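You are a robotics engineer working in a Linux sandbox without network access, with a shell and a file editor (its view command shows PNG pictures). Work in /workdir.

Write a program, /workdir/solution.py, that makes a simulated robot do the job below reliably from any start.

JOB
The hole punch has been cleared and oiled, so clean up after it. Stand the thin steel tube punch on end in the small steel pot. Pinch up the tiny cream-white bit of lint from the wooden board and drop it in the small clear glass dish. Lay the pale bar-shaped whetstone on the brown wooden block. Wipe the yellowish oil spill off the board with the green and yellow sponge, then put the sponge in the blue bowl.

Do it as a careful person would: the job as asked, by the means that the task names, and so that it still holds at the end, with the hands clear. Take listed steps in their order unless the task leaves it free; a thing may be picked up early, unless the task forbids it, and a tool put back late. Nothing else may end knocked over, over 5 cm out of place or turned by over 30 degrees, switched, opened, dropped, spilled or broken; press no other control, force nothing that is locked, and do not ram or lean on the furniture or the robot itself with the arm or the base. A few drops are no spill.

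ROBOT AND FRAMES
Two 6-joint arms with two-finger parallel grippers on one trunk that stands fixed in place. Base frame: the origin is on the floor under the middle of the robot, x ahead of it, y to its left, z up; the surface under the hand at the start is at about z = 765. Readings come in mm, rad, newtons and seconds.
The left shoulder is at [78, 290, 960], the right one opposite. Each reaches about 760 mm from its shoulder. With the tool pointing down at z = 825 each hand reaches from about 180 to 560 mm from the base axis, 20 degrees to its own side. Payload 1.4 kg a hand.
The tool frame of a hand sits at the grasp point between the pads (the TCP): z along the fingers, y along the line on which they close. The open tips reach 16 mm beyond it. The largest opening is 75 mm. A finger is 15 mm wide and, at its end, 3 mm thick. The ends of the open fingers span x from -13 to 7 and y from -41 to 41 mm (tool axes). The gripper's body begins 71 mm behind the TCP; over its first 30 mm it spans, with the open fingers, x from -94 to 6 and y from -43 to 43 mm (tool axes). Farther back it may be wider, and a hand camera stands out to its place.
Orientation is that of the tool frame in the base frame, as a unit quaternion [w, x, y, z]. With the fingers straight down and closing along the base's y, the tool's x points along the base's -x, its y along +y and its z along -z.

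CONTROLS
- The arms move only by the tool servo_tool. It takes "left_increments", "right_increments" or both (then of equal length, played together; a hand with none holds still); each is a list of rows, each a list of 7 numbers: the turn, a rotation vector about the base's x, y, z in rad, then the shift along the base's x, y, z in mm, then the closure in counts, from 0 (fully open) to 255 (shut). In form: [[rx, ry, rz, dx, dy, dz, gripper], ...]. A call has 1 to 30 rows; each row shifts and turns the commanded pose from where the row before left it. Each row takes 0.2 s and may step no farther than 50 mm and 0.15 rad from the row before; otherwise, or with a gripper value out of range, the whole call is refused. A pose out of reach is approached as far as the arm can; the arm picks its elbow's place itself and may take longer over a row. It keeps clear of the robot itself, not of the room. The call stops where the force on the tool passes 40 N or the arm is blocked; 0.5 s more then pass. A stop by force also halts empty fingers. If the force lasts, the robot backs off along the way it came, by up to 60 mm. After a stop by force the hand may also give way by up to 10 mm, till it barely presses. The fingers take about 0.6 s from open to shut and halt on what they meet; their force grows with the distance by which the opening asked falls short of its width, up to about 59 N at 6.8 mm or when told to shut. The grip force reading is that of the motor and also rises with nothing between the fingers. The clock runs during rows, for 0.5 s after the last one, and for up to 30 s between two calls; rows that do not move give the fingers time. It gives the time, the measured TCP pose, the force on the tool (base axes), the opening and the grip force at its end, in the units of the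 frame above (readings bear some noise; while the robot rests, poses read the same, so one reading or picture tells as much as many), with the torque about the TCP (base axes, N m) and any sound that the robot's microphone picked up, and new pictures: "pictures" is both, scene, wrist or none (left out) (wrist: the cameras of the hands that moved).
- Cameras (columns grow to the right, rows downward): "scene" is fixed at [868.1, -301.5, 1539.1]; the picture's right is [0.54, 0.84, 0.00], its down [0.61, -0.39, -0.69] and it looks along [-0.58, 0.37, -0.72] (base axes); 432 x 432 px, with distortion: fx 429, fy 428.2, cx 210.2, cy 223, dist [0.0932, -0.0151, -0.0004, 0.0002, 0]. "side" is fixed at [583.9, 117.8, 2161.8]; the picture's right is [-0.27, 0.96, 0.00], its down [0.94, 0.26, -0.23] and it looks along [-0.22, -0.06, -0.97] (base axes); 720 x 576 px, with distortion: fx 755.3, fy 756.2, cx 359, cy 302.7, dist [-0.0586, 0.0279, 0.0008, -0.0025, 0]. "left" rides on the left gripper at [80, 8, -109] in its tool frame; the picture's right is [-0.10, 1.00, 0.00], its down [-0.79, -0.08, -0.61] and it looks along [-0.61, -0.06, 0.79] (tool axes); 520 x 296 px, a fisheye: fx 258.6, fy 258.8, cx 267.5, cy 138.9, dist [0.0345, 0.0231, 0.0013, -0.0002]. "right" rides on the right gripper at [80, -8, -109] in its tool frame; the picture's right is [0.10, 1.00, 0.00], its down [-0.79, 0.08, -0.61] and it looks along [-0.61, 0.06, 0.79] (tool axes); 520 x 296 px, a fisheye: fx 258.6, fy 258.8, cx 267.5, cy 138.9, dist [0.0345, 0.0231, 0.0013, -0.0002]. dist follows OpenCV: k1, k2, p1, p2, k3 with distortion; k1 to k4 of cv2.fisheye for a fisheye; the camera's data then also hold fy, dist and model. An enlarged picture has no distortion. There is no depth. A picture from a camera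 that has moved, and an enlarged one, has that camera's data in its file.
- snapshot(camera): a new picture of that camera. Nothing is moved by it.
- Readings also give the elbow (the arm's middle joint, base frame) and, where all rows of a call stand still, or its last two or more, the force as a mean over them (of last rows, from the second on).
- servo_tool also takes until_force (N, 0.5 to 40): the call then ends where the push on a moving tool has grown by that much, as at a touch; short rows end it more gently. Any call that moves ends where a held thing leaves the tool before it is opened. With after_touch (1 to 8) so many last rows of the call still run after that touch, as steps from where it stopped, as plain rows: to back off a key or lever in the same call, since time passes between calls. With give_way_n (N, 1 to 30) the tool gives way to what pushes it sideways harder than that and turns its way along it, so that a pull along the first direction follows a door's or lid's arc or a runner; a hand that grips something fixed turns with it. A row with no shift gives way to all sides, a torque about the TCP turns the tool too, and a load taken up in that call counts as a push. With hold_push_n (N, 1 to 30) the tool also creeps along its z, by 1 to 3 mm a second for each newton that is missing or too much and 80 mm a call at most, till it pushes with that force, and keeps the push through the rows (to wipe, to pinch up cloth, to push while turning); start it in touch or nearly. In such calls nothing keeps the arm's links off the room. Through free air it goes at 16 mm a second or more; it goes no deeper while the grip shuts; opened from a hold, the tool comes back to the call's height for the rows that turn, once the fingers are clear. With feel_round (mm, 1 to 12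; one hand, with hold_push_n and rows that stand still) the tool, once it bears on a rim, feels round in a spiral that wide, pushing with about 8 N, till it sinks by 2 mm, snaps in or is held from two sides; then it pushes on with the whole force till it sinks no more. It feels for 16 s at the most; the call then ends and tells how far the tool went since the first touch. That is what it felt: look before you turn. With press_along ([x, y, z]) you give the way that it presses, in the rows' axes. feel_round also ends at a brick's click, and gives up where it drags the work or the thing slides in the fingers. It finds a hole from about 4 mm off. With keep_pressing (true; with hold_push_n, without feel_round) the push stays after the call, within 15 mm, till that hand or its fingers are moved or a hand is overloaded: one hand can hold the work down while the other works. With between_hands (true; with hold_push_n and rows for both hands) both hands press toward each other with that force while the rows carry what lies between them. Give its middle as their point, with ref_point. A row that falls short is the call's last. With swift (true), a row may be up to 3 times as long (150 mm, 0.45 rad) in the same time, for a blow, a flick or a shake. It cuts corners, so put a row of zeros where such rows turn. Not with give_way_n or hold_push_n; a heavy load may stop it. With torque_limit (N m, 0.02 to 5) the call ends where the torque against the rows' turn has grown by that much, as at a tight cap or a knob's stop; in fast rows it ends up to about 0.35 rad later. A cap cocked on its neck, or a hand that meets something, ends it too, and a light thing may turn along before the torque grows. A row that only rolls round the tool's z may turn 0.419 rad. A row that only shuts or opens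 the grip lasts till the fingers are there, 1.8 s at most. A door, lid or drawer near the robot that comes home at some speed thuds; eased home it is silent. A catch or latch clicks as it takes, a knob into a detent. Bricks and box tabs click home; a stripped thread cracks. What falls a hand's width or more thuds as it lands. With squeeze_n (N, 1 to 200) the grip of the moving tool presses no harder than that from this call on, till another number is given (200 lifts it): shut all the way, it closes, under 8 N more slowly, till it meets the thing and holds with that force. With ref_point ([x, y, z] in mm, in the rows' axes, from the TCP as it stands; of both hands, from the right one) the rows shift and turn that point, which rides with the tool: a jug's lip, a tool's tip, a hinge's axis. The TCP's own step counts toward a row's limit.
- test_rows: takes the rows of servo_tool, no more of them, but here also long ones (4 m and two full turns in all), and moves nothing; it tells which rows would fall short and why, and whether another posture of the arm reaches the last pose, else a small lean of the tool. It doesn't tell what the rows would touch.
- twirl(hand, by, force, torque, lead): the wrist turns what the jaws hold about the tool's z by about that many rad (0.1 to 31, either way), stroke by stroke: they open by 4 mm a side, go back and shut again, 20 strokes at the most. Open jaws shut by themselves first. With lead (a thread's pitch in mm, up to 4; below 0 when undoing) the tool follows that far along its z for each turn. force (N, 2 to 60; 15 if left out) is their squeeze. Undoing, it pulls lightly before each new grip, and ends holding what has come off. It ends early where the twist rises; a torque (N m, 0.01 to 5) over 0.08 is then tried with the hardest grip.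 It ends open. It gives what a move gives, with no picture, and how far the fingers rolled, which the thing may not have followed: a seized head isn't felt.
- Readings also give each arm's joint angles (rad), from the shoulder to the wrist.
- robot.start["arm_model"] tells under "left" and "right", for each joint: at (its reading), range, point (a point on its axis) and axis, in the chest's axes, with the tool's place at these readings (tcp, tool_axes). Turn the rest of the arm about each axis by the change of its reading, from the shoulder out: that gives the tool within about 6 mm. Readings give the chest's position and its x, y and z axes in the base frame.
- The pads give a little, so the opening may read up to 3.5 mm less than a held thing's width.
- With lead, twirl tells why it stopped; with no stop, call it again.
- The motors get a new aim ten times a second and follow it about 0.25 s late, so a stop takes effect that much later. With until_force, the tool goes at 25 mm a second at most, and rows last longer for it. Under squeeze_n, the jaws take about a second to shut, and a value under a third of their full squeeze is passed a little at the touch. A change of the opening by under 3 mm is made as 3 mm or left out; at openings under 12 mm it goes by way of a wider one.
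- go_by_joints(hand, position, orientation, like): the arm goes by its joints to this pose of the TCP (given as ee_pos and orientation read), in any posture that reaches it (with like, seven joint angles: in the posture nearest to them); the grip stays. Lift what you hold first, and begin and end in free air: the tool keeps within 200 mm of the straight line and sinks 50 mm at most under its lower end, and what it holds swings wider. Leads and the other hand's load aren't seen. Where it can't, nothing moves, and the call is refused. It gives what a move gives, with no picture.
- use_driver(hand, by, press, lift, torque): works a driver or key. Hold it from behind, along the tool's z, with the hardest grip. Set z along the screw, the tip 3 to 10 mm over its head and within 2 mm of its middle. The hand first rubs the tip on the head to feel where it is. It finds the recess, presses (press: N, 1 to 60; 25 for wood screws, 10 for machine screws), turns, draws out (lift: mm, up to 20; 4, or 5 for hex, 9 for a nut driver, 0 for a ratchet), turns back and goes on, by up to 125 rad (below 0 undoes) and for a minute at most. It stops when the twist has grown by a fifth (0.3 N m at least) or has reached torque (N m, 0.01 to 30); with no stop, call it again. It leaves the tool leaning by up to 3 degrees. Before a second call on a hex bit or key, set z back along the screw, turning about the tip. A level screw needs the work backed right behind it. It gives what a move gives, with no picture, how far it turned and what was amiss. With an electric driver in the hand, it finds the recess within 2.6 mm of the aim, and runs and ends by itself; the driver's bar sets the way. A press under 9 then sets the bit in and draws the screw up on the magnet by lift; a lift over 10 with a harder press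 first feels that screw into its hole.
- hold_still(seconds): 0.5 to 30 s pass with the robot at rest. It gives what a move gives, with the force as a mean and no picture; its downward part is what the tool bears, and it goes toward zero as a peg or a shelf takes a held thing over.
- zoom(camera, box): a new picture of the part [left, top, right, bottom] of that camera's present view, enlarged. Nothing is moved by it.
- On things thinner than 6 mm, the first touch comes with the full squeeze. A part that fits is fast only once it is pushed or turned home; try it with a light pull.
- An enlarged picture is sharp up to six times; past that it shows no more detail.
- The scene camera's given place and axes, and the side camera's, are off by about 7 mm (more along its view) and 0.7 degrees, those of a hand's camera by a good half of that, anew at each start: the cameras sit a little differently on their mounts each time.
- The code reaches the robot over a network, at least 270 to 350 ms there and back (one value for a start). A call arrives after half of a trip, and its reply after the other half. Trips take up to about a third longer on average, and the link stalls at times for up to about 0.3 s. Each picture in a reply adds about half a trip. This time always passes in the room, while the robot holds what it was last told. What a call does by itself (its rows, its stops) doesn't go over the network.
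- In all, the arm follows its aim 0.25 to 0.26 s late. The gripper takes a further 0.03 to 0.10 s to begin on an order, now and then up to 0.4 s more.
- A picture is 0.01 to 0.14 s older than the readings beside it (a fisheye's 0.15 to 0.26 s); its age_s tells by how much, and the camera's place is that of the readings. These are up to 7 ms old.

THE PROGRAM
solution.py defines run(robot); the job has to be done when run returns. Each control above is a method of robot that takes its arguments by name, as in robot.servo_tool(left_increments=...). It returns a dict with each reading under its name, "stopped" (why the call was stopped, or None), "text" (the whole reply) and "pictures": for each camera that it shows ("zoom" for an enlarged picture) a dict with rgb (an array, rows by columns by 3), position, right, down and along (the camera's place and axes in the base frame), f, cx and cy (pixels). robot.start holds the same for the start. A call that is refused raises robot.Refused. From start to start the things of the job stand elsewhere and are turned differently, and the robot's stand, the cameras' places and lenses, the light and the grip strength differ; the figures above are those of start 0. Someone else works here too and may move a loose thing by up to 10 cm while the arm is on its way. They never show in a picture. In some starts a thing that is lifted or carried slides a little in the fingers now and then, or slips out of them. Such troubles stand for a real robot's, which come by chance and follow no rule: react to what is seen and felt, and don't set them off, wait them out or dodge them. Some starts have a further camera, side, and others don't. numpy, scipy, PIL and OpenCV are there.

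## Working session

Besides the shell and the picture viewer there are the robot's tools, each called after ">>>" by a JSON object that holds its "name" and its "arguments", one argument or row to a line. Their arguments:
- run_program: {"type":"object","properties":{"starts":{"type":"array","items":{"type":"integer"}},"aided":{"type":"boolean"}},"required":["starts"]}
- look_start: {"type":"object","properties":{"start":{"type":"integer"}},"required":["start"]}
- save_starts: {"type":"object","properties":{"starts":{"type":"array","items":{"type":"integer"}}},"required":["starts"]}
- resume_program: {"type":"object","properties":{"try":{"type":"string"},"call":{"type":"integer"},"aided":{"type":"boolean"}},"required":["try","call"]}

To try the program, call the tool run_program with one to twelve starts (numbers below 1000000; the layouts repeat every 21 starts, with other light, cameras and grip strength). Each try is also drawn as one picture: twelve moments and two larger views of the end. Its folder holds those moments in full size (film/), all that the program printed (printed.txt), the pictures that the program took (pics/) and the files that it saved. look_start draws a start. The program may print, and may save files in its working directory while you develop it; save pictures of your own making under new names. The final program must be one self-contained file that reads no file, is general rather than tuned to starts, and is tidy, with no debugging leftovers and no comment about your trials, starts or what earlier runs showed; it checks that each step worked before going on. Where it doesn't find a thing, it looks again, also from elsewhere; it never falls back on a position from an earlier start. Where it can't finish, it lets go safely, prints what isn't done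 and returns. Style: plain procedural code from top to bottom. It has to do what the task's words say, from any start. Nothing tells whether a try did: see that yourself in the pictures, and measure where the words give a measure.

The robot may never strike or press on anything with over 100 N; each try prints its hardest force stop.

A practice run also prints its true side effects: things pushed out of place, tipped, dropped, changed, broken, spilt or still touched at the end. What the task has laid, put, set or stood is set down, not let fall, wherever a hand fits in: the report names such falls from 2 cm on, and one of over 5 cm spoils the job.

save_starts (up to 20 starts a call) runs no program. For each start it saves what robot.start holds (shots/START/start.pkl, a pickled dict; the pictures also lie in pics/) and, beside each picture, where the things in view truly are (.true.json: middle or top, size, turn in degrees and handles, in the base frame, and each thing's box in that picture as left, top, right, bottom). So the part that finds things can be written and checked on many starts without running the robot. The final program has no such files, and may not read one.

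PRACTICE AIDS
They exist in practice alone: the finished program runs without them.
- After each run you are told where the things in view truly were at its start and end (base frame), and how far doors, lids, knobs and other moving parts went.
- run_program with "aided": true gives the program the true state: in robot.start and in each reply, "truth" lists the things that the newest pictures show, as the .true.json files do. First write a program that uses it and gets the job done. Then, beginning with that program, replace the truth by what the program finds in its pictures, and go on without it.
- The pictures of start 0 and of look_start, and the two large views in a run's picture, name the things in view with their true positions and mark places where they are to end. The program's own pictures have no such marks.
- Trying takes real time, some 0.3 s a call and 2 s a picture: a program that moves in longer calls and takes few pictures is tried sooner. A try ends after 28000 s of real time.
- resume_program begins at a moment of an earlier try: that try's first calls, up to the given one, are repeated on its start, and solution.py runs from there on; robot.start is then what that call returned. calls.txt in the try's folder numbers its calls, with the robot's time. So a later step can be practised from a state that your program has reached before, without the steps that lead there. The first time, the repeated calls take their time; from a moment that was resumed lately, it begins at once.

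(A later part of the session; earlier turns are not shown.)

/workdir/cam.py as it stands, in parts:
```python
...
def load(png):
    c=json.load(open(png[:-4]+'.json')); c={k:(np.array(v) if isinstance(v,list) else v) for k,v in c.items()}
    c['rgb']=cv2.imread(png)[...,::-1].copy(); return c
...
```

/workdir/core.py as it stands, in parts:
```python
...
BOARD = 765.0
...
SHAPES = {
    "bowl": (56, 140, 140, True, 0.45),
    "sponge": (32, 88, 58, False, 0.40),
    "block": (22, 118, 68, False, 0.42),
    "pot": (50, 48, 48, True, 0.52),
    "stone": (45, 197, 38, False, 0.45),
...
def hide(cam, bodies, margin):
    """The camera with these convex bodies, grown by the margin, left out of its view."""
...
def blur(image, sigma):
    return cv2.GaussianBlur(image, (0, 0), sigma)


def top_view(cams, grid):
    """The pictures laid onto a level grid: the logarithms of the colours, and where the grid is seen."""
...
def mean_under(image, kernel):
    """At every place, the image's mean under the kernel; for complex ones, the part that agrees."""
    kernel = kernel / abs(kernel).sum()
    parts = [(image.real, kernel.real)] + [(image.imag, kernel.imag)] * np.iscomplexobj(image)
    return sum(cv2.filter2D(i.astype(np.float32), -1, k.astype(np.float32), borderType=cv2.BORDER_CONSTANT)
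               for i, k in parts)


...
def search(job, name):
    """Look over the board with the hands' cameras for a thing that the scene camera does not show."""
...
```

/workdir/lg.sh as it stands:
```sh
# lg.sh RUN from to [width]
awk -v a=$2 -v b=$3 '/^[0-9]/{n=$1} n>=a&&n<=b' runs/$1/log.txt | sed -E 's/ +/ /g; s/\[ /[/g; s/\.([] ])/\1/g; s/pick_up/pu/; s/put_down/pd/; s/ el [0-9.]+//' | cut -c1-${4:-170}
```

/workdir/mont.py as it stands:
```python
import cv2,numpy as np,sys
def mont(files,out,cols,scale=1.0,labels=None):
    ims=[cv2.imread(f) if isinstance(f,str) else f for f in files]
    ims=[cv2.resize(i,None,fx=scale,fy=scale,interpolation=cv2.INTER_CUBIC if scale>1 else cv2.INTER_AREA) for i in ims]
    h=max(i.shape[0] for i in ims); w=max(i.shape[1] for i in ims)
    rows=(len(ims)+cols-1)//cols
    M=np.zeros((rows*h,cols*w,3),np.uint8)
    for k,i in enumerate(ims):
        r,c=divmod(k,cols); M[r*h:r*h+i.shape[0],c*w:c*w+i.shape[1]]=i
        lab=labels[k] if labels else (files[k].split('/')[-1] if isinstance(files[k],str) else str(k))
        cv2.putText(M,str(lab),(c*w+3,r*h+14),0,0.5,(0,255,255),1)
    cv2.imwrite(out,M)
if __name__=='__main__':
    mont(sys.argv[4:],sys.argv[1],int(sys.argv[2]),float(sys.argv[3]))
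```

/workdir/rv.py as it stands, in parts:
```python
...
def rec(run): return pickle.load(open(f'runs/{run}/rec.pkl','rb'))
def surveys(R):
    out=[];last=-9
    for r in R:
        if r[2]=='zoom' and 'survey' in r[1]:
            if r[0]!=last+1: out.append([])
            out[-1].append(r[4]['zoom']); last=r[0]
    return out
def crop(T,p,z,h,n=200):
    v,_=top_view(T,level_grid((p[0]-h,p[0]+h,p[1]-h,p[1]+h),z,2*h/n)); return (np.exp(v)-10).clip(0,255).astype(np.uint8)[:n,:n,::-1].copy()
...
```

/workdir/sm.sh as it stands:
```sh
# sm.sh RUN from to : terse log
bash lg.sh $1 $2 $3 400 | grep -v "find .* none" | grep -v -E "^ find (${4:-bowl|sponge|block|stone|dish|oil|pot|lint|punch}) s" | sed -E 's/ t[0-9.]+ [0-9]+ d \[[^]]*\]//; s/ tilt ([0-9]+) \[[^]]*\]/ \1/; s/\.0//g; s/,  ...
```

```bash
cd /workdir; cat shim.py; cat rv.py; grep -n -E "find lint|is_in_place|TRUE.*lint|lint" runs/021_start107/log.txt | cut -c1-220 | head -90
```

```text
# ---- development shim
import pickle as _pk, sys as _sys, time as _time, traceback as _tb
_LOG = open('log.txt', 'w'); _REC = []; _N = [0]; _T = {}; _J = []
np.set_printoptions(suppress=True, linewidth=250, precision=1)
_NAMES = {'fine hole punch': 'punch', 'tool pot': 'pot', 'bit of lint': 'lint', 'glass dish': 'dish', 'whetstone': 'stone', 'burnishing block': 'block', 'sponge': 'sponge', 'water bowl': 'bowl'}
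def _log(*a): print(*a, file=_LOG, flush=True)
def _stack():
    f = _sys._getframe(2); n = []
    while f and f.f_code.co_name != 'run':
        if not f.f_code.co_name.startswith(('_', '<')) and f.f_code.co_name not in ('servo', 'move'): n.append(f.f_code.co_name)
        f = f.f_back
    return '/'.join(n[::-1])
class _Robot:
    def __init__(s, r): s.r = r; s.start = r.start; s.Refused = r.Refused
    def __getattr__(s, name):
        def _call(**k):
            r = getattr(s.r, name)(**k); _N[0] += 1; where = _stack()
            _REC.append((_N[0], where, name, {a: b for a, b in r.items() if a != 'pictures'}, r.get('pictures'), k))
            if name == 'servo_tool':
                h = 'left' if 'left_increments' in k else 'right'; rows = np.array(k[h + '_increments'])
                R = Rotation.from_quat(np.roll(r[h + '_orientation'], -1)).as_matrix()
                e = Rotation.from_matrix(R @ np.diag([-1., 1, -1])).as_euler('ZYX', degrees=True) * [1, -1, 1]
                x = [l[:110] for l in r['text'].split('\n') if not l.startswith(('left_', 'right_', 'chest', 't:', 'left joints', 'right joints', 'stops so'))]
                _log(_N[0], where, h[0], f"t{r['t']}", len(rows), 'd', rows[:, 3:6].sum(0).round(), 'p', np.round(r[h + '_ee_pos']), e.round(), 'el', round(r[h + '_joint angles'][3], 2), 'F', np.round(r[h + '_contact_force']), 'w', r[h + '_width'], x or '')
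            for t in r.get('truth') or []:
                n = _NAMES.get(t['name'])
                if n and (n not in _T or np.linalg.norm(np.array(t['centre']) - _T[n]) > 1.5):
                    _T[n] = np.array(t['centre']); _log('   TRUE', _N[0], n, t['centre'], 'yaw', t.get('yaw'), 'tilt', t.get('tilt'), t.get('foot_top_z'))
            return r
        return _call
def _wrap(name, show):
    f = globals()[name]
    def _g(*a, **k):
        r = f(*a, **k); t = show(a, r)
        if t: _log('  ', name, t)
        return r
    globals()[name] = _g
_wrap('register', lambda a, r: 'FAIL' if r is None else f'{r[:3]} {np.degrees(r[3:])}')
_wrap('find', lambda a, r: f'{a[1]} {"w" if a[2] and a[2][0].get("model") == "fisheye" else "s"} ' + (f'{r.top} {r.yaw:.0f} s{r.score:.2f}' if r else 'none'))
_wrap('choose_grasp', lambda a, r: f'{r[0].side} {r[1]}')
_wrap('oil_spots', lambda a, r: f'{len(r[0])} {r[1]:.2f}')
_wrap('is_in_place', lambda a, r: f'{a[1]} {r} cpu {_time.process_time():.0f}')
_wrap('is_where_mapped', lambda a, r: f'{a[1].name} {r}')
_wrap('recover', lambda a, r: 'done')
_mv = move
def move(job, arm, place, axes, *a, **k):
    if not _J: _J.append(job)
    try: _mv(job, arm, place, axes, *a, **k)
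    finally:
        p, R = pose(job, arm); _LOG.seek(_LOG.tell() - 1); _log(' | to', place.round(), 'err', (p - place).round(), round(np.degrees(np.linalg.norm(turn_between(axes, R))), 1))
move.__name__ = '_move'
_run = run
def run(robot):
    _REC.append((0, 'start', 'start', {a: b for a, b in robot.start.items() if a != 'pictures'}, robot.start['pictures'], {}))
    try: _run(_Robot(robot))
    except Exception: _log(_tb.format_exc()); raise
    finally: _pk.dump(_REC, open('rec.pkl', 'wb'))
import pickle,numpy as np
from core import *
from mont import mont
def rec(run): return pickle.load(open(f'runs/{run}/rec.pkl','rb'))
def surveys(R):
    out=[];last=-9
    for r in R:
        if r[2]=='zoom' and 'survey' in r[1]:
            if r[0]!=last+1: out.append([])
            out[-1].append(r[4]['zoom']); last=r[0]
    return out
def crop(T,p,z,h,n=200):
    v,_=top_view(T,level_grid((p[0]-h,p[0]+h,p[1]-h,p[1]+h),z,2*h/n)); return (np.exp(v)-10).clip(0,255).astype(np.uint8)[:n,:n,::-1].copy()
def pics(R,ns): 
    D={r[0]:r for r in R}; return [list(D[n][4].values())[0]['rgb'][...,::-1].copy() for n in ns]
10:   TRUE 7 lint [360.0, 0.0, 767.0] yaw -90.0 tilt 6 [764.0, 769.0]
21:   find lint s [344.    0.2 768. ] 0 s0.67
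55:   is_in_place punch True cpu 23
66:   find lint s [344.    0.2 768. ] 0 s0.67
67:   find lint s none
71:   find lint w [344.5   0.8 768. ] 0 s0.87
74:   find lint w [343.8   1.2 768. ] 0 s0.84
80:   TRUE 51 lint [359.0, -1.0, 768.0] yaw -89.0 tilt 7 [765.0, 770.0]
82:   TRUE 52 lint [358.0, 0.0, 794.0] yaw -89.0 tilt 7 [791.0, 796.0] | to [343.  -0. 813.] err [-0.  2. -9.] 0.4
84:   TRUE 53 lint [360.0, -1.0, 801.0] yaw -89.0 tilt 7 [799.0, 804.0] | to [343.  -0. 813.] err [ 1.  2. -2.] 0.4
86:   TRUE 54 lint [359.0, 0.0, 811.0] yaw -89.0 tilt 7 [809.0, 814.0] | to [344.   1. 821.] err [-2.  1. -0.] 0.4
88:   TRUE 55 lint [499.0, -43.0, 817.0] yaw -87.0 tilt 27 [812.0, 821.0] | to [479. -34. 821.] err [ 0. -3.  2.] 0.6
92:   TRUE 58 lint [501.0, -38.0, 809.0] yaw -87.0 tilt 27 [804.0, 813.0] | to [479. -34. 812.] err [ 2. -1.  5.] 0.8
94:   TRUE 59 lint [499.0, -37.0, 805.0] yaw -86.0 tilt 27 [801.0, 810.0] | to [479. -34. 812.] err [-0. -0.  1.] 0.1
97:   TRUE 61 lint [500.0, -38.0, 794.0] yaw -86.0 tilt 27 [790.0, 799.0] | to [479. -34. 802.] err [ 0. -1. -0.] 0.1
99:   TRUE 62 lint [500.0, -38.0, 786.0] yaw -86.0 tilt 27 [781.0, 790.0] | to [479. -34. 792.] err [ 0. -1.  1.] 0.1
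101:   TRUE 63 lint [501.0, -39.0, 773.0] yaw -85.0 tilt 6 [770.0, 775.0]
103:   TRUE 64 lint [499.0, -38.0, 773.0] yaw -87.0 tilt 6 [770.0, 775.0]
107:   find lint s none
108:   is_in_place lint False cpu 35
119:   find lint s none
120:   find lint s [344.   -4.8 768. ] 0 s0.33
124:   find lint w none
125:   is_where_mapped lint False
128:   is_in_place lint False cpu 45
139:   find lint s none
140:   find lint s [344.   -4.8 768. ] 0 s0.32
144:   find lint w none
147:   find lint w none
157:   is_in_place lint False cpu 54
168:   find lint s none
169:   find lint s [344.   -4.8 768. ] 0 s0.33
173:   find lint w none
176:   find lint w none
186:   is_in_place lint False cpu 62
197:   find lint s none
198:   find lint s [344.   -4.8 768. ] 0 s0.32
202:   find lint w none
205:   find lint w none
215:   is_in_place lint False cpu 71
226:   find lint s none
227:   find lint s [344.   -4.8 768. ] 0 s0.33
231:   find lint w none
234:   find lint w none
244:   is_in_place lint False cpu 82
255:   find lint s none
256:   find lint s [344.   -4.8 768. ] 0 s0.33
260:   find lint w none
263:   find lint w none
273:   is_in_place lint False cpu 92
284:   find lint s none
285:   find lint s [344.   -4.8 768. ] 0 s0.33
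289:   find lint w none
292:   find lint w none
302:   is_in_place lint False cpu 100
313:   find lint s none
314:   find lint s [344.   -4.8 768. ] 0 s0.32
354:   is_in_place stone True cpu 113
361:   find lint s none
362:   find lint s [484.   36.5 768. ] 0 s0.42
410:   is_in_place sponge True cpu 124
```

```bash
cd /workdir; bash lg.sh 021_start107 0 12 | grep -E "find|TRUE"; bash lg.sh 021_start107 40 80 | cut -c1-190; cat mont.py
```

```text
 TRUE 1 punch [368.0, -290.0, 768.0] yaw 64.0 tilt 30 [764.0, 772.0]
 TRUE 1 pot [592.0, -272.0, 790.0] yaw 12.0 tilt 0 [765.0, 815.0]
 TRUE 1 dish [500.0, -37.0, 774.0] yaw -90.0 tilt 0 [765.0, 782.0]
 TRUE 1 stone [599.0, 80.0, 788.0] yaw 0.0 tilt 0 [765.0, 810.0]
 TRUE 1 block [628.0, -141.0, 776.0] yaw -16.0 tilt 0 [765.0, 787.0]
 TRUE 1 sponge [360.0, 273.0, 781.0] yaw None tilt None None
 TRUE 1 bowl [544.0, 213.0, 793.0] yaw -83.0 tilt 0 [765.0, 821.0] | to [209 513 960] err [-0 -1 1] 0.3
 TRUE 7 lint [360.0, 0.0, 767.0] yaw -90.0 tilt 6 [764.0, 769.0]
 find bowl s [526 208 821] 0 s0.82
 find sponge s [342.5 270.5 797 ] -21 s0.78
 find block s [613 -143 787] -16 s0.65
 find pot s [577 -271 815] 0 s0.97
 find stone s [582 72 810] 2 s0.64
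 find dish s [482.5 -37.5 782 ] 0 s0.40
 find oil s [382.5 98.5 765 ] 0 s0.89
 find punch s [354.2 -292 768 ] 63 s0.61
 find lint s [344 0.2 768 ] 0 s0.67
 find punch w [349 -293.5 768 ] 57 s0.35
43 pu/travel l t92.5 17 d [153 -507 -85] p [364 6 880] [-44 -2 -0] F [-4 4 1] w 74.9 | to [344 0 871] err [2 0 3] 0.6
 register [2 1 -1.2] [0.1 0.1 0.1]
 find lint w [344.5 0.8 768 ] 0 s0.87
45 pu l t96.2 2 d [-3 -1 -52] p [362 4 829] [-44 -2 -0] F [5 -3 0] w 74.9 | to [344 1 821] err [2 -1 2] 0.6
 register [0 0.8 0.1] [0 0.1 -0.2]
 find lint w [343.8 1.2 768 ] 0 s0.84
47 pu/lower l t99.5 3 d [-2 1 -20] p [360 5 811] [-44 -2 -0] F [4 -2 1] w 26.9 | to [344 1 803] err [-1 -0 1] 0.4
48 pu/lower l t100.8 2 d [1 0 -13] p [360 6 796] [-44 -3 -0] F [3 -3 1] w 26.9 | to [344 1 791] err [-1 0 -1] 0.5
49 pu/touch_down l t102.1 2 d [1 -0 -13] p [360 5 784] [-44 -2 -0] F [-1 1 2] w 26.9 | to [344 1 777] err [0 0 0] 0.2
50 pu/touch_down l t103.2 1 d [0 0 -4] p [360 5 784] [-44 -2 -0] F [-0 0 4] w 26.9 
51 pu/grip l t104.9 3 d [0 0 0] p [360 4 783] [-44 -2 -0] F [-1 2 3] w 6.3 
 TRUE 51 lint [359.0, -1.0, 768.0] yaw -89.0 tilt 7 [765.0, 770.0]
52 pu/lift l t107.2 7 d [-0 0 35] p [359 6 810] [-44 -3 -1] F [3 -3 1] w 6.3 
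 TRUE 52 lint [358.0, 0.0, 794.0] yaw -89.0 tilt 7 [791.0, 796.0] | to [343 -0 813] err [-0 2 -9] 0.4
53 pu/lift l t109.0 5 d [1 -2 9] p [360 5 817] [-44 -2 -0] F [0 -1 -0] w 6.3 
 TRUE 53 lint [360.0, -1.0, 801.0] yaw -89.0 tilt 7 [799.0, 804.0] | to [343 -0 813] err [1 2 -2] 0.4
54 pd/travel/lift l t110.8 4 d [-0 0 10] p [359 6 827] [-44 -3 -0] F [-2 2 -0] w 6.3 
 TRUE 54 lint [359.0, 0.0, 811.0] yaw -89.0 tilt 7 [809.0, 814.0] | to [344 1 821] err [-2 1 -0] 0.4
55 pd/travel l t113.4 9 d [137 -36 -5] p [496 -34 825] [-38 29 -0] F [2 -2 1] w 6.3 
 TRUE 55 lint [499.0, -43.0, 817.0] yaw -87.0 tilt 27 [812.0, 821.0] | to [479 -34 821] err [0 -3 2] 0.6
 register [-0.9 -1.9 1 ] [0.3 -0.1 -0.3]
 is_where_mapped dish True
58 pd/lower l t117.5 5 d [0 5 -12] p [497 -29 817] [-37 28 -0] F [1 -2 1] w 6.3 
 TRUE 58 lint [501.0, -38.0, 809.0] yaw -87.0 tilt 27 [804.0, 813.0] | to [479 -34 812] err [2 -1 5] 0.8
59 pd/lower l t119.2 4 d [-2 1 -5] p [496 -29 814] [-37 28 -1] F [2 -4 2] w 6.3 
 TRUE 59 lint [499.0, -37.0, 805.0] yaw -86.0 tilt 27 [801.0, 810.0] | to [479 -34 812] err [-0 -0 1] 0.1
 register [0.1 0.5 -0.1] [0.3 0 0.2]
61 pd/lower l t122.1 5 d [0 -0 -11] p [496 -30 802] [-37 28 -1] F [0 -1 1] w 6.3 
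 TRUE 61 lint [500.0, -38.0, 794.0] yaw -86.0 tilt 27 [790.0, 799.0] | to [479 -34 802] err [0 -1 -0] 0.1
62 pd/set_down l t124.1 5 d [-0 1 -10] p [497 -29 794] [-37 28 -1] F [0 0 2] w 6.3 
 TRUE 62 lint [500.0, -38.0, 786.0] yaw -86.0 tilt 27 [781.0, 790.0] | to [479 -34 792] err [0 -1 1] 0.1
63 pd/let_go/grip l t125.8 3 d [0 0 0] p [496 -29 793] [-37 28 -1] F [-1 -0 2] w 24.1 
 TRUE 63 lint [501.0, -39.0, 773.0] yaw -85.0 tilt 6 [770.0, 775.0]
64 pd/let_go l t128.2 8 d [-18 14 59] p [476 -13 843] [-37 27 -1] F [1 -1 0] w 24.1 
 TRUE 64 lint [499.0, -38.0, 773.0] yaw -87.0 tilt 6 [770.0, 775.0]
 TRUE 64 dish [497.0, -36.0, 774.0] yaw -92.0 tilt 0 [765.0, 782.0] | to [461 -21 852] err [-2 3 -10] 0.9
65 survey/park/travel l t132.7 18 d [-251 520 121] p [223 506 964] [56 13 -1] F [-3 -4 -2] w 74.9 | to [209 513 960] err [-3 -1 1] 0.2
 find dish s [481.5 -37.2 782 ] 0 s0.38
 find lint s none
 is_in_place lint False cpu 35
 find bowl s [526 208 821] 0 s0.82
 find bowl s none
 find sponge s [342.5 270.5 797 ] -21 s0.78
 find sponge s none
 find block s [613 -143 787] -16 s0.65
 find block s none
 find stone s [582 72 810] 2 s0.63
 find stone s none
 find dish s [481.5 -37.2 782 ] 0 s0.39
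 find dish s none
 find lint s none
 find lint s [344 -4.8 768 ] 0 s0.33
 choose_grasp right (45, 0, 0)
75 pu/travel r t150.2 17 d [140 518 -90] p [356 -3 876] [43 2 -1] F [-8 -8 -1] w 74.5 | to [344 -5 871] err [1 -2 2] 0.4
 register [1.6 -1.6 -3.3] [-1.1 -0.6 -0.4]
 find lint w none
 is_where_mapped lint False
 recover done
78 survey/park/travel r t157.5 17 d [-136 -517 91] p [218 -517 960] [-55 17 0] F [-2 2 -2] w 74.5 | to [209 -513 960] err [-2 3 -6] 0.8
 is_in_place lint False cpu 45
 find bowl s [526 208 821] 0 s0.82
 find bowl s none
 find sponge s [342.5 271.5 797 ] -21 s0.79
 find sponge s none
 find block s [613 -143 787] -16 s0.65
 find block s none
 find stone s [582 72 810] 2 s0.63
 find stone s none
 find dish s [481 -37.8 782 ] 0 s0.39
 find dish s none
 find lint s none
 find lint s [344 -4.8 768 ] 0 s0.32
 choose_grasp right (45, 0, 0)
import cv2,numpy as np,sys
def mont(files,out,cols,scale=1.0,labels=None):
    ims=[cv2.imread(f) if isinstance(f,str) else f for f in files]
    ims=[cv2.resize(i,None,fx=scale,fy=scale,interpolation=cv2.INTER_CUBIC if scale>1 else cv2.INTER_AREA) for i in ims]
    h=max(i.shape[0] for i in ims); w=max(i.shape[1] for i in ims)
    rows=(len(ims)+cols-1)//cols
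    M=np.zeros((rows*h,cols*w,3),np.uint8)
    for k,i in enumerate(ims):
        r,c=divmod(k,cols); M[r*h:r*h+i.shape[0],c*w:c*w+i.shape[1]]=i
        lab=labels[k] if labels else (files[k].split('/')[-1] if isinstance(files[k],str) else str(k))
        cv2.putText(M,str(lab),(c*w+3,r*h+14),0,0.5,(0,255,255),1)
    cv2.imwrite(out,M)
if __name__=='__main__':
    mont(sys.argv[4:],sys.argv[1],int(sys.argv[2]),float(sys.argv[3]))
```

```bash
cd /workdir; bash lg.sh 021_start102 0 12 | grep -E "find|TRUE"; bash sm.sh 021_start102 36 130 "bowl|sponge|block|stone|oil|pot"
```

```text
 TRUE 1 punch [368.0, -240.0, 768.0] yaw 64.0 tilt 30 [764.0, 772.0]
 TRUE 1 pot [511.0, -217.0, 790.0] yaw -17.0 tilt 0 [765.0, 815.0]
 TRUE 1 dish [500.0, 13.0, 774.0] yaw -90.0 tilt 0 [765.0, 782.0]
 TRUE 1 stone [599.0, 130.0, 788.0] yaw 0.0 tilt 0 [765.0, 810.0]
 TRUE 1 block [636.0, -95.0, 776.0] yaw -9.0 tilt 0 [765.0, 787.0]
 TRUE 1 sponge [326.0, 261.0, 781.0] yaw None tilt None None
 TRUE 1 bowl [570.0, 236.0, 793.0] yaw -178.0 tilt 0 [765.0, 821.0] | to [209 513 960] err [-1 -1 -0] 0.4
 TRUE 8 lint [360.0, 50.0, 767.0] yaw -90.0 tilt 6 [764.0, 769.0]
 find bowl s [576 242 821] 0 s0.81
 find sponge s [328.5 266.5 797 ] -87 s0.55
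 find block s [643 -91 787] -8 s0.67
 find pot s [517 -215 815] 0 s0.93
 find stone s [606 132 810] 2 s0.51
 find dish s [507.5 16.2 782 ] 0 s0.53
 find oil s [402.5 152.5 765 ] 0 s0.79
 find punch s [371.8 -240.8 768 ] 64 s0.73
 find lint s [365.2 54 768 ] 0 s0.66
46 pu/travel l p [360 36 872] [-42 5 -0] F [-2 2 2] w 75 | to [365 54 871] err [2 -1 1] 0.7
 register [2.8 2.3 -3.1] [0.6 -0.1 0.2]
 find lint w [364.5 54.5 768 ] 0 s0.75
48 pu l p [357 35 829] [-43 5 -1] F [1 -1 2] w 75 | to [364 54 821] err [2 1 3] 0.4
 register [0.3 -0.6 -1.7] [0.1 -1 -0.1]
 find lint w [363.8 55 768 ] 0 s0.79
50 pu/lower l p [353 34 808] [-44 4 -2] F [-2 1 1] w 27 | to [364 55 803] err [-0 -1 0] 0.5
51 pu/lower l p [354 34 796] [-43 4 -2] F [-0 0 2] w 27 | to [364 55 791] err [0 -1 0] 0.4
52 pu/touch_down l p [353 35 784] [-43 4 -2] F [2 -2 4] w 27 | to [364 55 777] err [-1 1 2] 0.4
53 pu/touch_down l p [353 35 784] [-43 4 -2] F [0 -1 6] w 27 
54 pu/grip l p [357 38 784] [-43 4 -1] F [1 0 5] w 0 
 TRUE 54 lint [399 103 767] yaw -90 156
55 recover/let_go/grip l p [352 33 784] [-43 4 -2] F [-1 -1 6] w 24 
56 recover/let_go l p [350 36 837] [-43 3 -2] F [0 1 1] w 24 | to [361 53 844] err [-1 2 -13] 0.6
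 recover done
57 survey/park/travel l p [206 518 968] [57 19 -2] F [-1 -3 -1] w 75 | to [209 513 960] err [-1 1 1] 0.6
 is_in_place lint False cpu 36
 find dish s [506.5 15.2 782 ] 0 s0.50
 find lint s [367.8 47.8 768 ] 0 s0.30
 choose_grasp right (90 0 0)
69 pu/travel r p [361 47 875] [89 -0 -1] F [-9 -11 -2] w 75 | to [368 48 871] err [0 -1 2] 0.6
 register [0.9 3.3 0.5] [-0.9 -1 -0.1]
 is_where_mapped lint True
72 pu r p [360 51 826] [90 1 -0] F [2 2 2] w 75 | to [368 48 821] err [-0 5 3] 0.6
 register [-0.4 1.2 0.5] [-0.1 -0.1 0.4]
 is_where_mapped lint False
75 recover/let_go/grip r p [359 50 825] [90 1 -0] F [0 0 2] w 75 
76 recover/let_go r p [358 46 884] [90 0 1] F [1 2 1] w 75 | to [366 54 889] err [-1 -4 -6] 0.9
 recover done
77 survey/park/travel r p [204 -517 960] [-55 16 1] F [-2 2 -1] w 75 | to [209 -513 960] err [-1 1 0] 0.4
 is_in_place lint False cpu 47
 find dish s [507.2 16 782 ] 0 s0.54
 find lint s [367.8 47.8 768 ] 0 s0.30
 choose_grasp right (15 0 0)
89 pu/travel r p [363 44 880] [14 0 2] F [1 1 2] w 75 | to [368 48 871] err [3 -1 7] 1
 register [-0.6 -0.8 0 ] [0.1 -0.7 -0.3]
91 pu r p [363 48 823] [15 -1 1] F [0 -0 2] w 75 | to [368 48 821] err [1 3 0] 0.1
 register [1.7 -0.4 -0.2] [0 0.1 -0.3]
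93 pu/lower r p [357 45 799] [15 -1 1] F [2 2 2] w 26.7 | to [368 48 803] err [-2 -2 -6] 0.5
94 pu/lower r p [360 47 798] [15 -1 1] F [3 4 1] w 26.7 | to [368 48 791] err [0 1 5] 0.2
95 pu/lower r p [360 47 793] [15 -0 2] F [-1 -1 2] w 26.7 | to [368 48 791] err [1 1 -0] 0.5
96 pu/touch_down r p [360 46 782] [15 -1 1] F [3 2 2] w 26.7 | to [368 48 777] err [0 -0 3] 0.1
97 pu/touch_down r p [359 47 782] [15 -1 1] F [-1 -2 3] w 26.7 
98 pu/grip r p [360 48 782] [15 -1 2] F [-1 -1 4] w 0 
99 recover/let_go/grip r p [360 48 783] [15 -1 2] F [0 0 1] w 24 
100 recover/let_go r p [355 42 833] [15 -2 1] F [-1 -2 -1] w 24 | to [369 49 846] err [-6 -5 -15] 1.6
 recover done
101 survey/park/travel r p [209 -512 962] [-55 16 1] F [-0 2 -0] w 74.7 | to [209 -513 960] err [3 2 2] 0.6
 is_in_place lint False cpu 57
 find dish s [506.8 15.5 782 ] 0 s0.54
 find lint s [367.8 47.8 768 ] 0 s0.30
 choose_grasp left (-45 0 0)
113 pu/travel l p [359 28 882] [-43 4 -2] F [0 0 1] w 75 | to [368 48 871] err [2 -1 5] 0.6
 register [-1 0.2 1.9] [0 0.9 0.2]
115 pu l p [358 28 822] [-43 5 -2] F [-4 3 1] w 75 | to [368 48 821] err [-1 -0 -3] 0.5
 register [1.5 0.7 0.5] [-0.6 0.5 -0.4]
117 pu/lower l p [358 27 807] [-43 5 -1] F [0 0 2] w 27 | to [368 48 803] err [0 0 1] 0.6
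118 pu/lower l p [358 27 796] [-43 4 -0] F [0 -0 2] w 27 | to [368 48 791] err [1 -0 2] 0.5
119 pu/touch_down l p [359 26 785] [-43 5 -0] F [3 -3 6] w 27 | to [368 48 777] err [2 -1 4] 0.3
120 pu/touch_down l p [359 26 784] [-43 5 -0] F [3 -2 7] w 27 
121 pu/grip l p [359 24 784] [-43 5 -1] F [1 -1 6] w 0 
122 recover/let_go/grip l p [356 21 784] [-43 5 -1] F [0 -1 6] w 24 
123 recover/let_go l p [354 29 834] [-43 4 -1] F [-2 0 0] w 24 | to [367 43 846] err [-3 7 -15] 1.4
 recover done
124 survey/park/travel l p [204 520 966] [57 20 -0] F [-2 -4 -3] w 75 | to [209 513 960] err [2 1 1] 0.9
 is_in_place lint False cpu 67
 find dish s [507.5 16.2 782 ] 0 s0.53
 find lint s [367.8 47.8 768 ] 0 s0.30
 choose_grasp right (90 0 0)
```

```bash
cd /workdir; cat > d40.py <<'E'
from rv import *
ims=[];labs=[]
for run,p,h in (('021_start107',(482,-37),50),('021_start102',(385,85),70)):
    S=surveys(rec(run)); S=[[hide(c,[],0) for c in s] for s in S]
    a,b=S[1],S[2]
    ch=[dict(now, rgb=(130 * (now["rgb"] + 10.0) / (first["rgb"] + 10.0) - 10).clip(0, 255)) for now, first in zip(b,S[0])]
    for T,l in ((S[0],'first'),(b,'after'),(ch,'ratio')):
        ims.append(crop(T,p,771,h,400)); labs.append(run[4:]+l)
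mont(ims,'v/a.png',3,1,labs)
E
OMP_NUM_THREADS=1 python d40.py
```

```text
(no output)
```

View /workdir/v/a.png

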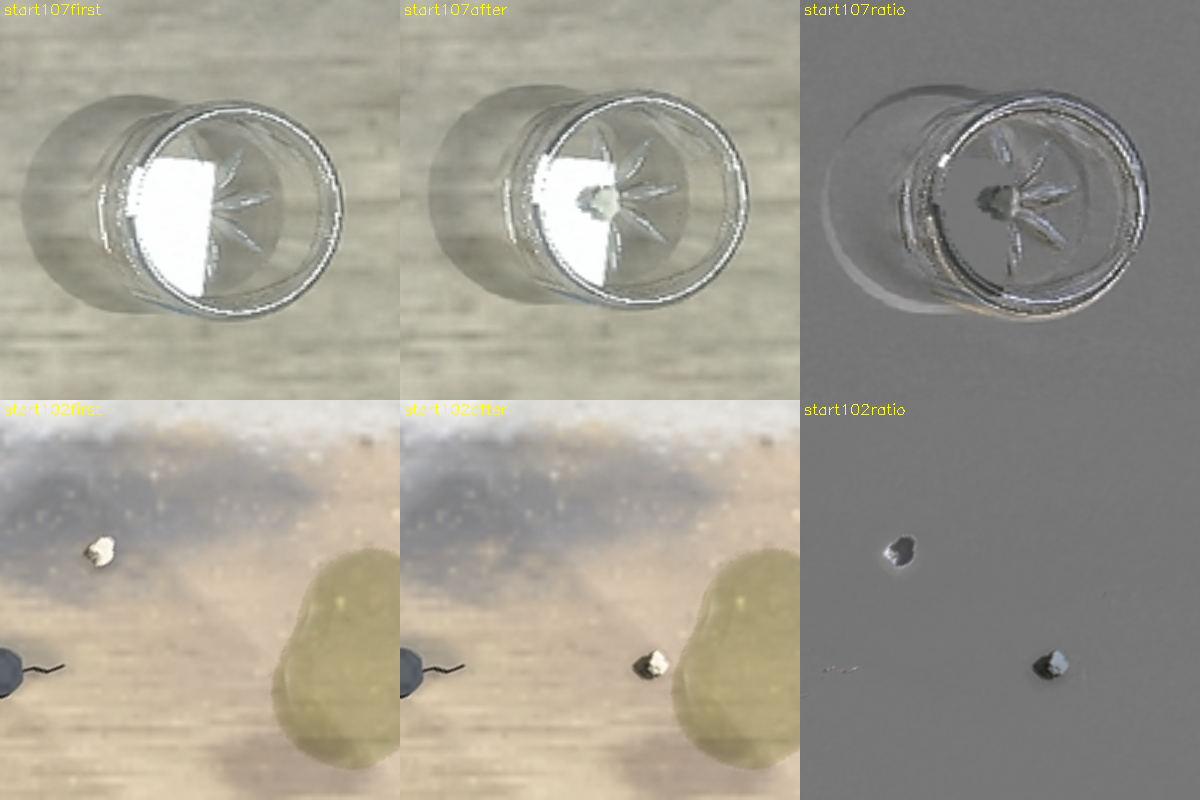

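```bash
cd /workdir; ls runs | tr '\n' ' '; cat > mk41.py <<'E'
# dataset of surveys: per run, list of (tiles, truth dict at that time), map offset
from rv import *
import glob,os,re
N={'fine hole punch': 'punch', 'tool pot': 'pot', 'bit of lint': 'lint', 'glass dish': 'dish', 'whetstone': 'stone', 'burnishing block': 'block', 'sponge': 'sponge', 'water bowl': 'bowl'}
out={}
for d in sorted(glob.glob('runs/0*')):
    run=d[5:]
    if not os.path.exists(d+'/rec.pkl') or int(run[:3])<9: continue
    try: R=rec(run)
    except Exception as e: print(run,e); continue
    T={};S=[];last=-9
    for r in R:
        for t in r[3].get('truth') or []:
            if t['name'] in N: T[N[t['name']]]=(np.array(t['centre']),t.get('yaw'))
        if r[2]=='zoom' and 'survey' in r[1]:
            if r[0]!=last+1: S.append([[],None,r[0]])
            S[-1][0].append(r[4]['zoom']); S[-1][1]=dict(T); last=r[0]
    log=open(d+'/log.txt').read()
    F={}
    for n in SHAPES:
        m=re.search(r'find %s s \[([^\]]*)\] (-?\d+) s([0-9.]+)'%n,log)
        if m: F[n]=SimpleNamespace(name=n,top=np.array(m.group(1).split(),float),yaw=float(m.group(2)),score=float(m.group(3)))
    if 'dish' not in F or len(S)<3 or 'lint' not in S[0][1]: print(run,'skip'); continue
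    keep=[]
    for s in S[:6]:
        keep.append(s)
    pickle.dump((keep,F),open(f'ds/{run}.pkl','wb'))
    print(run,len(S),[ (s[1]['lint'][0]-s[1]['dish'][0]).round().astype(int).tolist() for s in keep[:4]])
E
mkdir -p ds; df -h . | tail -1; OMP_NUM_THREADS=1 python mk41.py
```

```text
003_start0 004_start0 005_start2 005_start3 006_start1 006_start11 006_start13 006_start18 006_start20 006_start5 006_start6 006_start9 007_start0 007_start4 008_start0 008_start4 009_start2 009_start30 009_start31 009_start33 009_start36 009_start39 010_start39 011_start30 012_start33 013_start33 014_start46 014_start51 014_start52 014_start60 015_start44 015_start51 015_start57 015_start60 016_start64 016_start66 016_start68 016_start69 016_start70 016_start71 017_start74 017_start76 017_start77 017_start79 017_start80 017_start82 017_start83 018_start84 018_start87 018_start90 019_start84 019_start87 019_start90 020_start85 020_start86 020_start88 021_start102 021_start107 021_start109 021_start130 021_start93 /dev/vda        252G  6.2G   75G   8% /
009_start2 6 [[-140, 37, -7], [-140, 37, -7], [6, 1, -1], [6, 1, -1]]
009_start30 11 [[-140, 37, -7], [-13, 25, -7], [-13, 25, -7], [-13, 25, -7]]
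009_start31 6 [[-140, 37, -7], [-140, 37, -7], [-140, 37, -7], [4, -4, -1]]
009_start33 5 [[-140, 37, -7], [-140, 37, -7], [12, -8, -1], [12, -8, -1]]
009_start36 5 [[-140, 37, -7], [-140, 37, -7], [3, -2, -1], [3, -2, -1]]
009_start39 6 [[-140, 37, -7], [-140, 37, -7], [5, 0, -1], [5, 0, -1]]
014_start46 5 [[-140, 37, -7], [-140, 37, -7], [4, 0, -1], [4, 0, -1]]
014_start51 6 [[-140, 37, -7], [-140, 37, -7], [-131, 31, -7], [1, 1, -1]]
014_start52 5 [[-140, 37, -7], [-140, 37, -7], [4, 2, -1], [4, 2, -1]]
014_start60 6 [[-140, 37, -7], [-140, 37, -7], [7, -2, -1], [7, -2, -1]]
015_start44 5 [[-140, 37, -7], [-140, 37, -7], [3, -2, -1], [3, -2, -1]]
015_start51 7 [[-140, 37, -7], [-140, 37, -7], [5, 3, -1], [5, 3, -1]]
015_start57 11 [[-140, 37, -7], [-140, 37, -7], [-140, 37, -7], [3, 5, -1]]
015_start60 5 [[-140, 37, -7], [-140, 37, -7], [4, -1, -1], [4, -1, -1]]
016_start64 5 [[-140, 37, -7], [-140, 37, -7], [2, -2, -1], [2, -2, -1]]
016_start66 5 [[-140, 37, -7], [-140, 37, -7], [3, -3, -1], [3, -3, -1]]
016_start68 5 [[-140, 37, -7], [-140, 37, -7], [2, 0, -1], [2, 0, -1]]
016_start69 6 [[-140, 37, -7], [-140, 37, -7], [-140, 37, -7], [4, 1, -1]]
016_start70 5 [[-140, 37, -7], [-140, 37, -7], [2, 2, -1], [2, 2, -1]]
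016_start71 5 [[-140, 37, -7], [-140, 37, -7], [1, 1, -1], [1, 1, -1]]
017_start74 6 [[-140, 37, -7], [-140, 37, -7], [6, 0, -1], [6, 0, -1]]
017_start76 5 [[-140, 37, -7], [-140, 37, -7], [1, 1, -1], [1, 1, -1]]
017_start77 5 [[-140, 37, -7], [-140, 37, -7], [3, 0, -1], [3, 0, -1]]
017_start79 5 [[-140, 37, -7], [-140, 37, -7], [8, 5, -1], [8, 5, -1]]
017_start80 5 [[-140, 37, -7], [-140, 37, -7], [4, 0, -1], [4, 0, -1]]
017_start82 5 [[-140, 37, -7], [-140, 37, -7], [2, -1, -1], [2, -1, -1]]
017_start83 5 [[-140, 37, -7], [-140, 37, -7], [2, 0, -1], [2, 0, -1]]
018_start84 10 [[-140, 37, -7], [-140, 37, -7], [7, -5, -1], [7, -5, -1]]
018_start87 12 [[-140, 37, -7], [-140, 37, -7], [0, 1, -1], [0, 1, -1]]
018_start90 17 [[-140, 37, -7], [-140, 37, -7], [-140, 37, -7], [-140, 37, -7]]
019_start84 5 [[-140, 37, -7], [-140, 37, -7], [-147, 36, -7], [-147, 36, -7]]
019_start87 5 [[-140, 37, -7], [-140, 37, -7], [6, 2, -1], [6, 2, -1]]
019_start90 5 [[-140, 37, -7], [-140, 37, -7], [5, -2, -1], [5, -2, -1]]
020_start85 8 [[-140, 37, -7], [-140, 37, -7], [-140, 37, -7], [8, 5, -1]]
020_start86 9 [[-140, 37, -7], [-140, 37, -7], [-140, 37, -7], [-140, 37, -7]]
020_start88 9 [[-140, 37, -7], [-140, 37, -7], [-140, 37, -7], [-140, 37, -7]]
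021_start102 14 [[-140, 37, -7], [-140, 37, -7], [-101, 90, -7], [-101, 90, -7]]
021_start107 12 [[-140, 37, -7], [-140, 37, -7], [2, -2, -1], [2, -2, -1]]
021_start109 5 [[-140, 37, -7], [-140, 37, -7], [4, -1, -1], [4, -1, -1]]
021_start130 7 [[-140, 37, -7], [-140, 37, -7], [-140, 37, -7], [-140, 37, -7]]
021_start93 5 [[-140, 37, -7], [-140, 37, -7], [4, 0, -1], [4, 0, -1]]
```

```bash
cd /workdir; cat > d42.py <<'E'
from rv import *
import glob,sys
def novelty(first, tiles, was, top, half, step=0.6):
    n=int(half/step); m=int(12/step)
    def grey(cams,p,k):
        x,y=np.mgrid[-k:k+1,-k:k+1]*step
        v,s=top_view(cams,np.stack([x+p[0],y+p[1],np.full(x.shape,top[2])],-1))
        return blur(v.mean(2),0.5/step)
    before=grey(first,was,n); wide=grey(tiles,top,n+m)
    c=int(n-31/step)
    fit=cv2.matchTemplate((wide-blur(wide,4))[c:-c,c:-c],(before-blur(before,4))[c:-c,c:-c],cv2.TM_CCOEFF_NORMED)
    _,pk,_,(b,a)=cv2.minMaxLoc(fit)
    after=wide[a:a+2*n+1,b:b+2*n+1]; after=after-np.median(after-before)
    K=np.ones((3,3))
    return np.maximum(after-cv2.dilate(before,K),cv2.erode(before,K)-after),after,(a-m,b-m,pk)
ims=[];labs=[]
for f in sorted(glob.glob('ds/*.pkl')):
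    S,F=pickle.load(open(f,'rb'))
    first=[hide(c,[],0) for c in S[0][0]]
    row=[]
    for k in (1,len(S)-1):
        T=[hide(c,[],0) for c in S[k][0]]
        top=np.r_[F['dish'].top[:2],BOARD+9]
        ch,after,sh=novelty(first,T,top,top,36)
        x,y=(np.mgrid[:ch.shape[0],:ch.shape[1]]-ch.shape[0]//2)*0.6
        disk=(np.hypot(*np.mgrid[-8:9,-8:9])<7.5)*1.0
        sc=mean_under(ch.clip(0,0.2)/0.2,disk)*(np.hypot(x,y)<19)
        d=(S[k][1]['lint'][0]-S[k][1]['dish'][0]).round().astype(int).tolist()
        row.append(f'{d} sh{sh[0]},{sh[1]} pk{sh[2]:.2f} s={sc.max():.2f}')
        if k>1:
            ims.append(np.hstack([cv2.cvtColor((np.exp(after)-10).clip(0,255).astype(np.uint8),8),cv2.cvtColor((ch*800).clip(0,255).astype(np.uint8),8)])); labs.append(f[3:-4].replace('_start','.')+f' {sc.max():.2f}')
    print(f[3:-4],' | '.join(row))
mont(ims,'v/a.png',6,1,labs)
E
OMP_NUM_THREADS=1 python d42.py
```

```text
009_start2 [-140, 37, -7] sh0,0 pk1.00 s=0.00 | [6, 1, -1] sh0,0 pk0.90 s=0.80
009_start30 [-13, 25, -7] sh0,0 pk0.95 s=0.15 | [-13, 25, -7] sh0,0 pk0.95 s=0.17
009_start31 [-140, 37, -7] sh0,0 pk1.00 s=0.01 | [4, -4, -1] sh0,0 pk0.86 s=0.83
009_start33 [-140, 37, -7] sh0,0 pk0.99 s=0.01 | [12, -8, -1] sh0,0 pk0.91 s=0.66
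009_start36 [-140, 37, -7] sh0,0 pk1.00 s=0.00 | [3, -2, -1] sh0,0 pk0.94 s=0.79
009_start39 [-140, 37, -7] sh0,0 pk1.00 s=0.00 | [5, 0, -1] sh0,0 pk0.78 s=0.77
014_start46 [-140, 37, -7] sh0,0 pk0.99 s=0.01 | [4, 0, -1] sh0,1 pk0.84 s=0.80
014_start51 [-140, 37, -7] sh0,0 pk0.99 s=0.02 | [1, 1, -1] sh0,0 pk0.93 s=0.78
014_start52 [-140, 37, -7] sh0,0 pk0.98 s=0.01 | [4, 2, -1] sh0,0 pk0.88 s=0.81
014_start60 [-140, 37, -7] sh0,0 pk0.99 s=0.01 | [7, -2, -1] sh0,0 pk0.85 s=0.75
015_start44 [-140, 37, -7] sh0,0 pk0.99 s=0.01 | [3, -2, -1] sh-1,2 pk0.84 s=0.77
015_start51 [-140, 37, -7] sh0,0 pk0.99 s=0.03 | [5, 3, -1] sh0,0 pk0.94 s=0.80
015_start57 [-140, 37, -7] sh0,0 pk1.00 s=0.01 | [3, 5, -1] sh0,0 pk0.94 s=0.67
015_start60 [-140, 37, -7] sh0,0 pk0.99 s=0.01 | [4, -1, -1] sh0,0 pk0.88 s=0.80
016_start64 [-140, 37, -7] sh0,0 pk1.00 s=0.00 | [2, -2, -1] sh0,0 pk0.91 s=0.69
016_start66 [-140, 37, -7] sh0,0 pk0.99 s=0.01 | [3, -3, -1] sh0,0 pk0.93 s=0.65
016_start68 [-140, 37, -7] sh0,0 pk0.99 s=0.01 | [2, 0, -1] sh0,0 pk0.89 s=0.78
016_start69 [-140, 37, -7] sh0,0 pk1.00 s=0.00 | [4, 1, -1] sh-1,3 pk0.77 s=0.79
016_start70 [-140, 37, -7] sh0,0 pk0.99 s=0.08 | [2, 2, -1] sh-2,4 pk0.79 s=0.76
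016_start71 [-140, 37, -7] sh0,0 pk0.98 s=0.02 | [1, 1, -1] sh0,0 pk0.88 s=0.78
017_start74 [-140, 37, -7] sh0,0 pk1.00 s=0.00 | [6, 0, -1] sh0,0 pk0.90 s=0.77
017_start76 [-140, 37, -7] sh0,0 pk0.98 s=0.02 | [1, 1, -1] sh0,0 pk0.85 s=0.67
017_start77 [-140, 37, -7] sh0,0 pk0.99 s=0.01 | [3, 0, -1] sh0,0 pk0.88 s=0.78
017_start79 [-140, 37, -7] sh0,0 pk1.00 s=0.00 | [8, 5, -1] sh0,0 pk0.96 s=0.74
017_start80 [-140, 37, -7] sh0,0 pk1.00 s=0.00 | [4, 0, -1] sh0,0 pk0.90 s=0.68
017_start82 [-140, 37, -7] sh0,0 pk0.99 s=0.01 | [2, -1, -1] sh0,0 pk0.90 s=0.81
017_start83 [-140, 37, -7] sh0,0 pk0.98 s=0.01 | [2, 0, -1] sh0,0 pk0.89 s=0.72
018_start84 [-140, 37, -7] sh0,0 pk1.00 s=0.00 | [7, -5, -1] sh0,0 pk0.94 s=0.69
018_start87 [-140, 37, -7] sh0,0 pk1.00 s=0.00 | [0, 1, -1] sh-3,5 pk0.83 s=0.79
018_start90 [-140, 37, -7] sh0,0 pk0.99 s=0.00 | [-140, 37, -7] sh0,0 pk0.99 s=0.01
019_start84 [-140, 37, -7] sh0,0 pk1.00 s=0.00 | [-147, 36, -7] sh0,0 pk1.00 s=0.00
019_start87 [-140, 37, -7] sh0,0 pk1.00 s=0.01 | [6, 2, -1] sh0,0 pk0.93 s=0.83
019_start90 [-140, 37, -7] sh0,0 pk0.99 s=0.01 | [5, -2, -1] sh0,0 pk0.94 s=0.71
020_start85 [-140, 37, -7] sh0,0 pk1.00 s=0.00 | [8, 5, -1] sh0,0 pk0.77 s=0.80
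020_start86 [-140, 37, -7] sh0,0 pk1.00 s=0.00 | [3, -3, -1] sh-1,1 pk0.80 s=0.74
020_start88 [-140, 37, -7] sh0,0 pk0.99 s=0.00 | [4, -3, -1] sh0,0 pk0.86 s=0.77
021_start102 [-140, 37, -7] sh0,0 pk1.00 s=0.00 | [-101, 90, -7] sh0,0 pk1.00 s=0.00
021_start107 [-140, 37, -7] sh0,0 pk1.00 s=0.01 | [2, -2, -1] sh-4,2 pk0.70 s=0.88
021_start109 [-140, 37, -7] sh0,0 pk1.00 s=0.01 | [4, -1, -1] sh0,0 pk0.93 s=0.79
021_start130 [-140, 37, -7] sh0,0 pk1.00 s=0.00 | [1, 0, -1] sh0,0 pk0.90 s=0.79
021_start93 [-140, 37, -7] sh0,0 pk0.99 s=0.01 | [4, 0, -1] sh0,0 pk0.91 s=0.69
```

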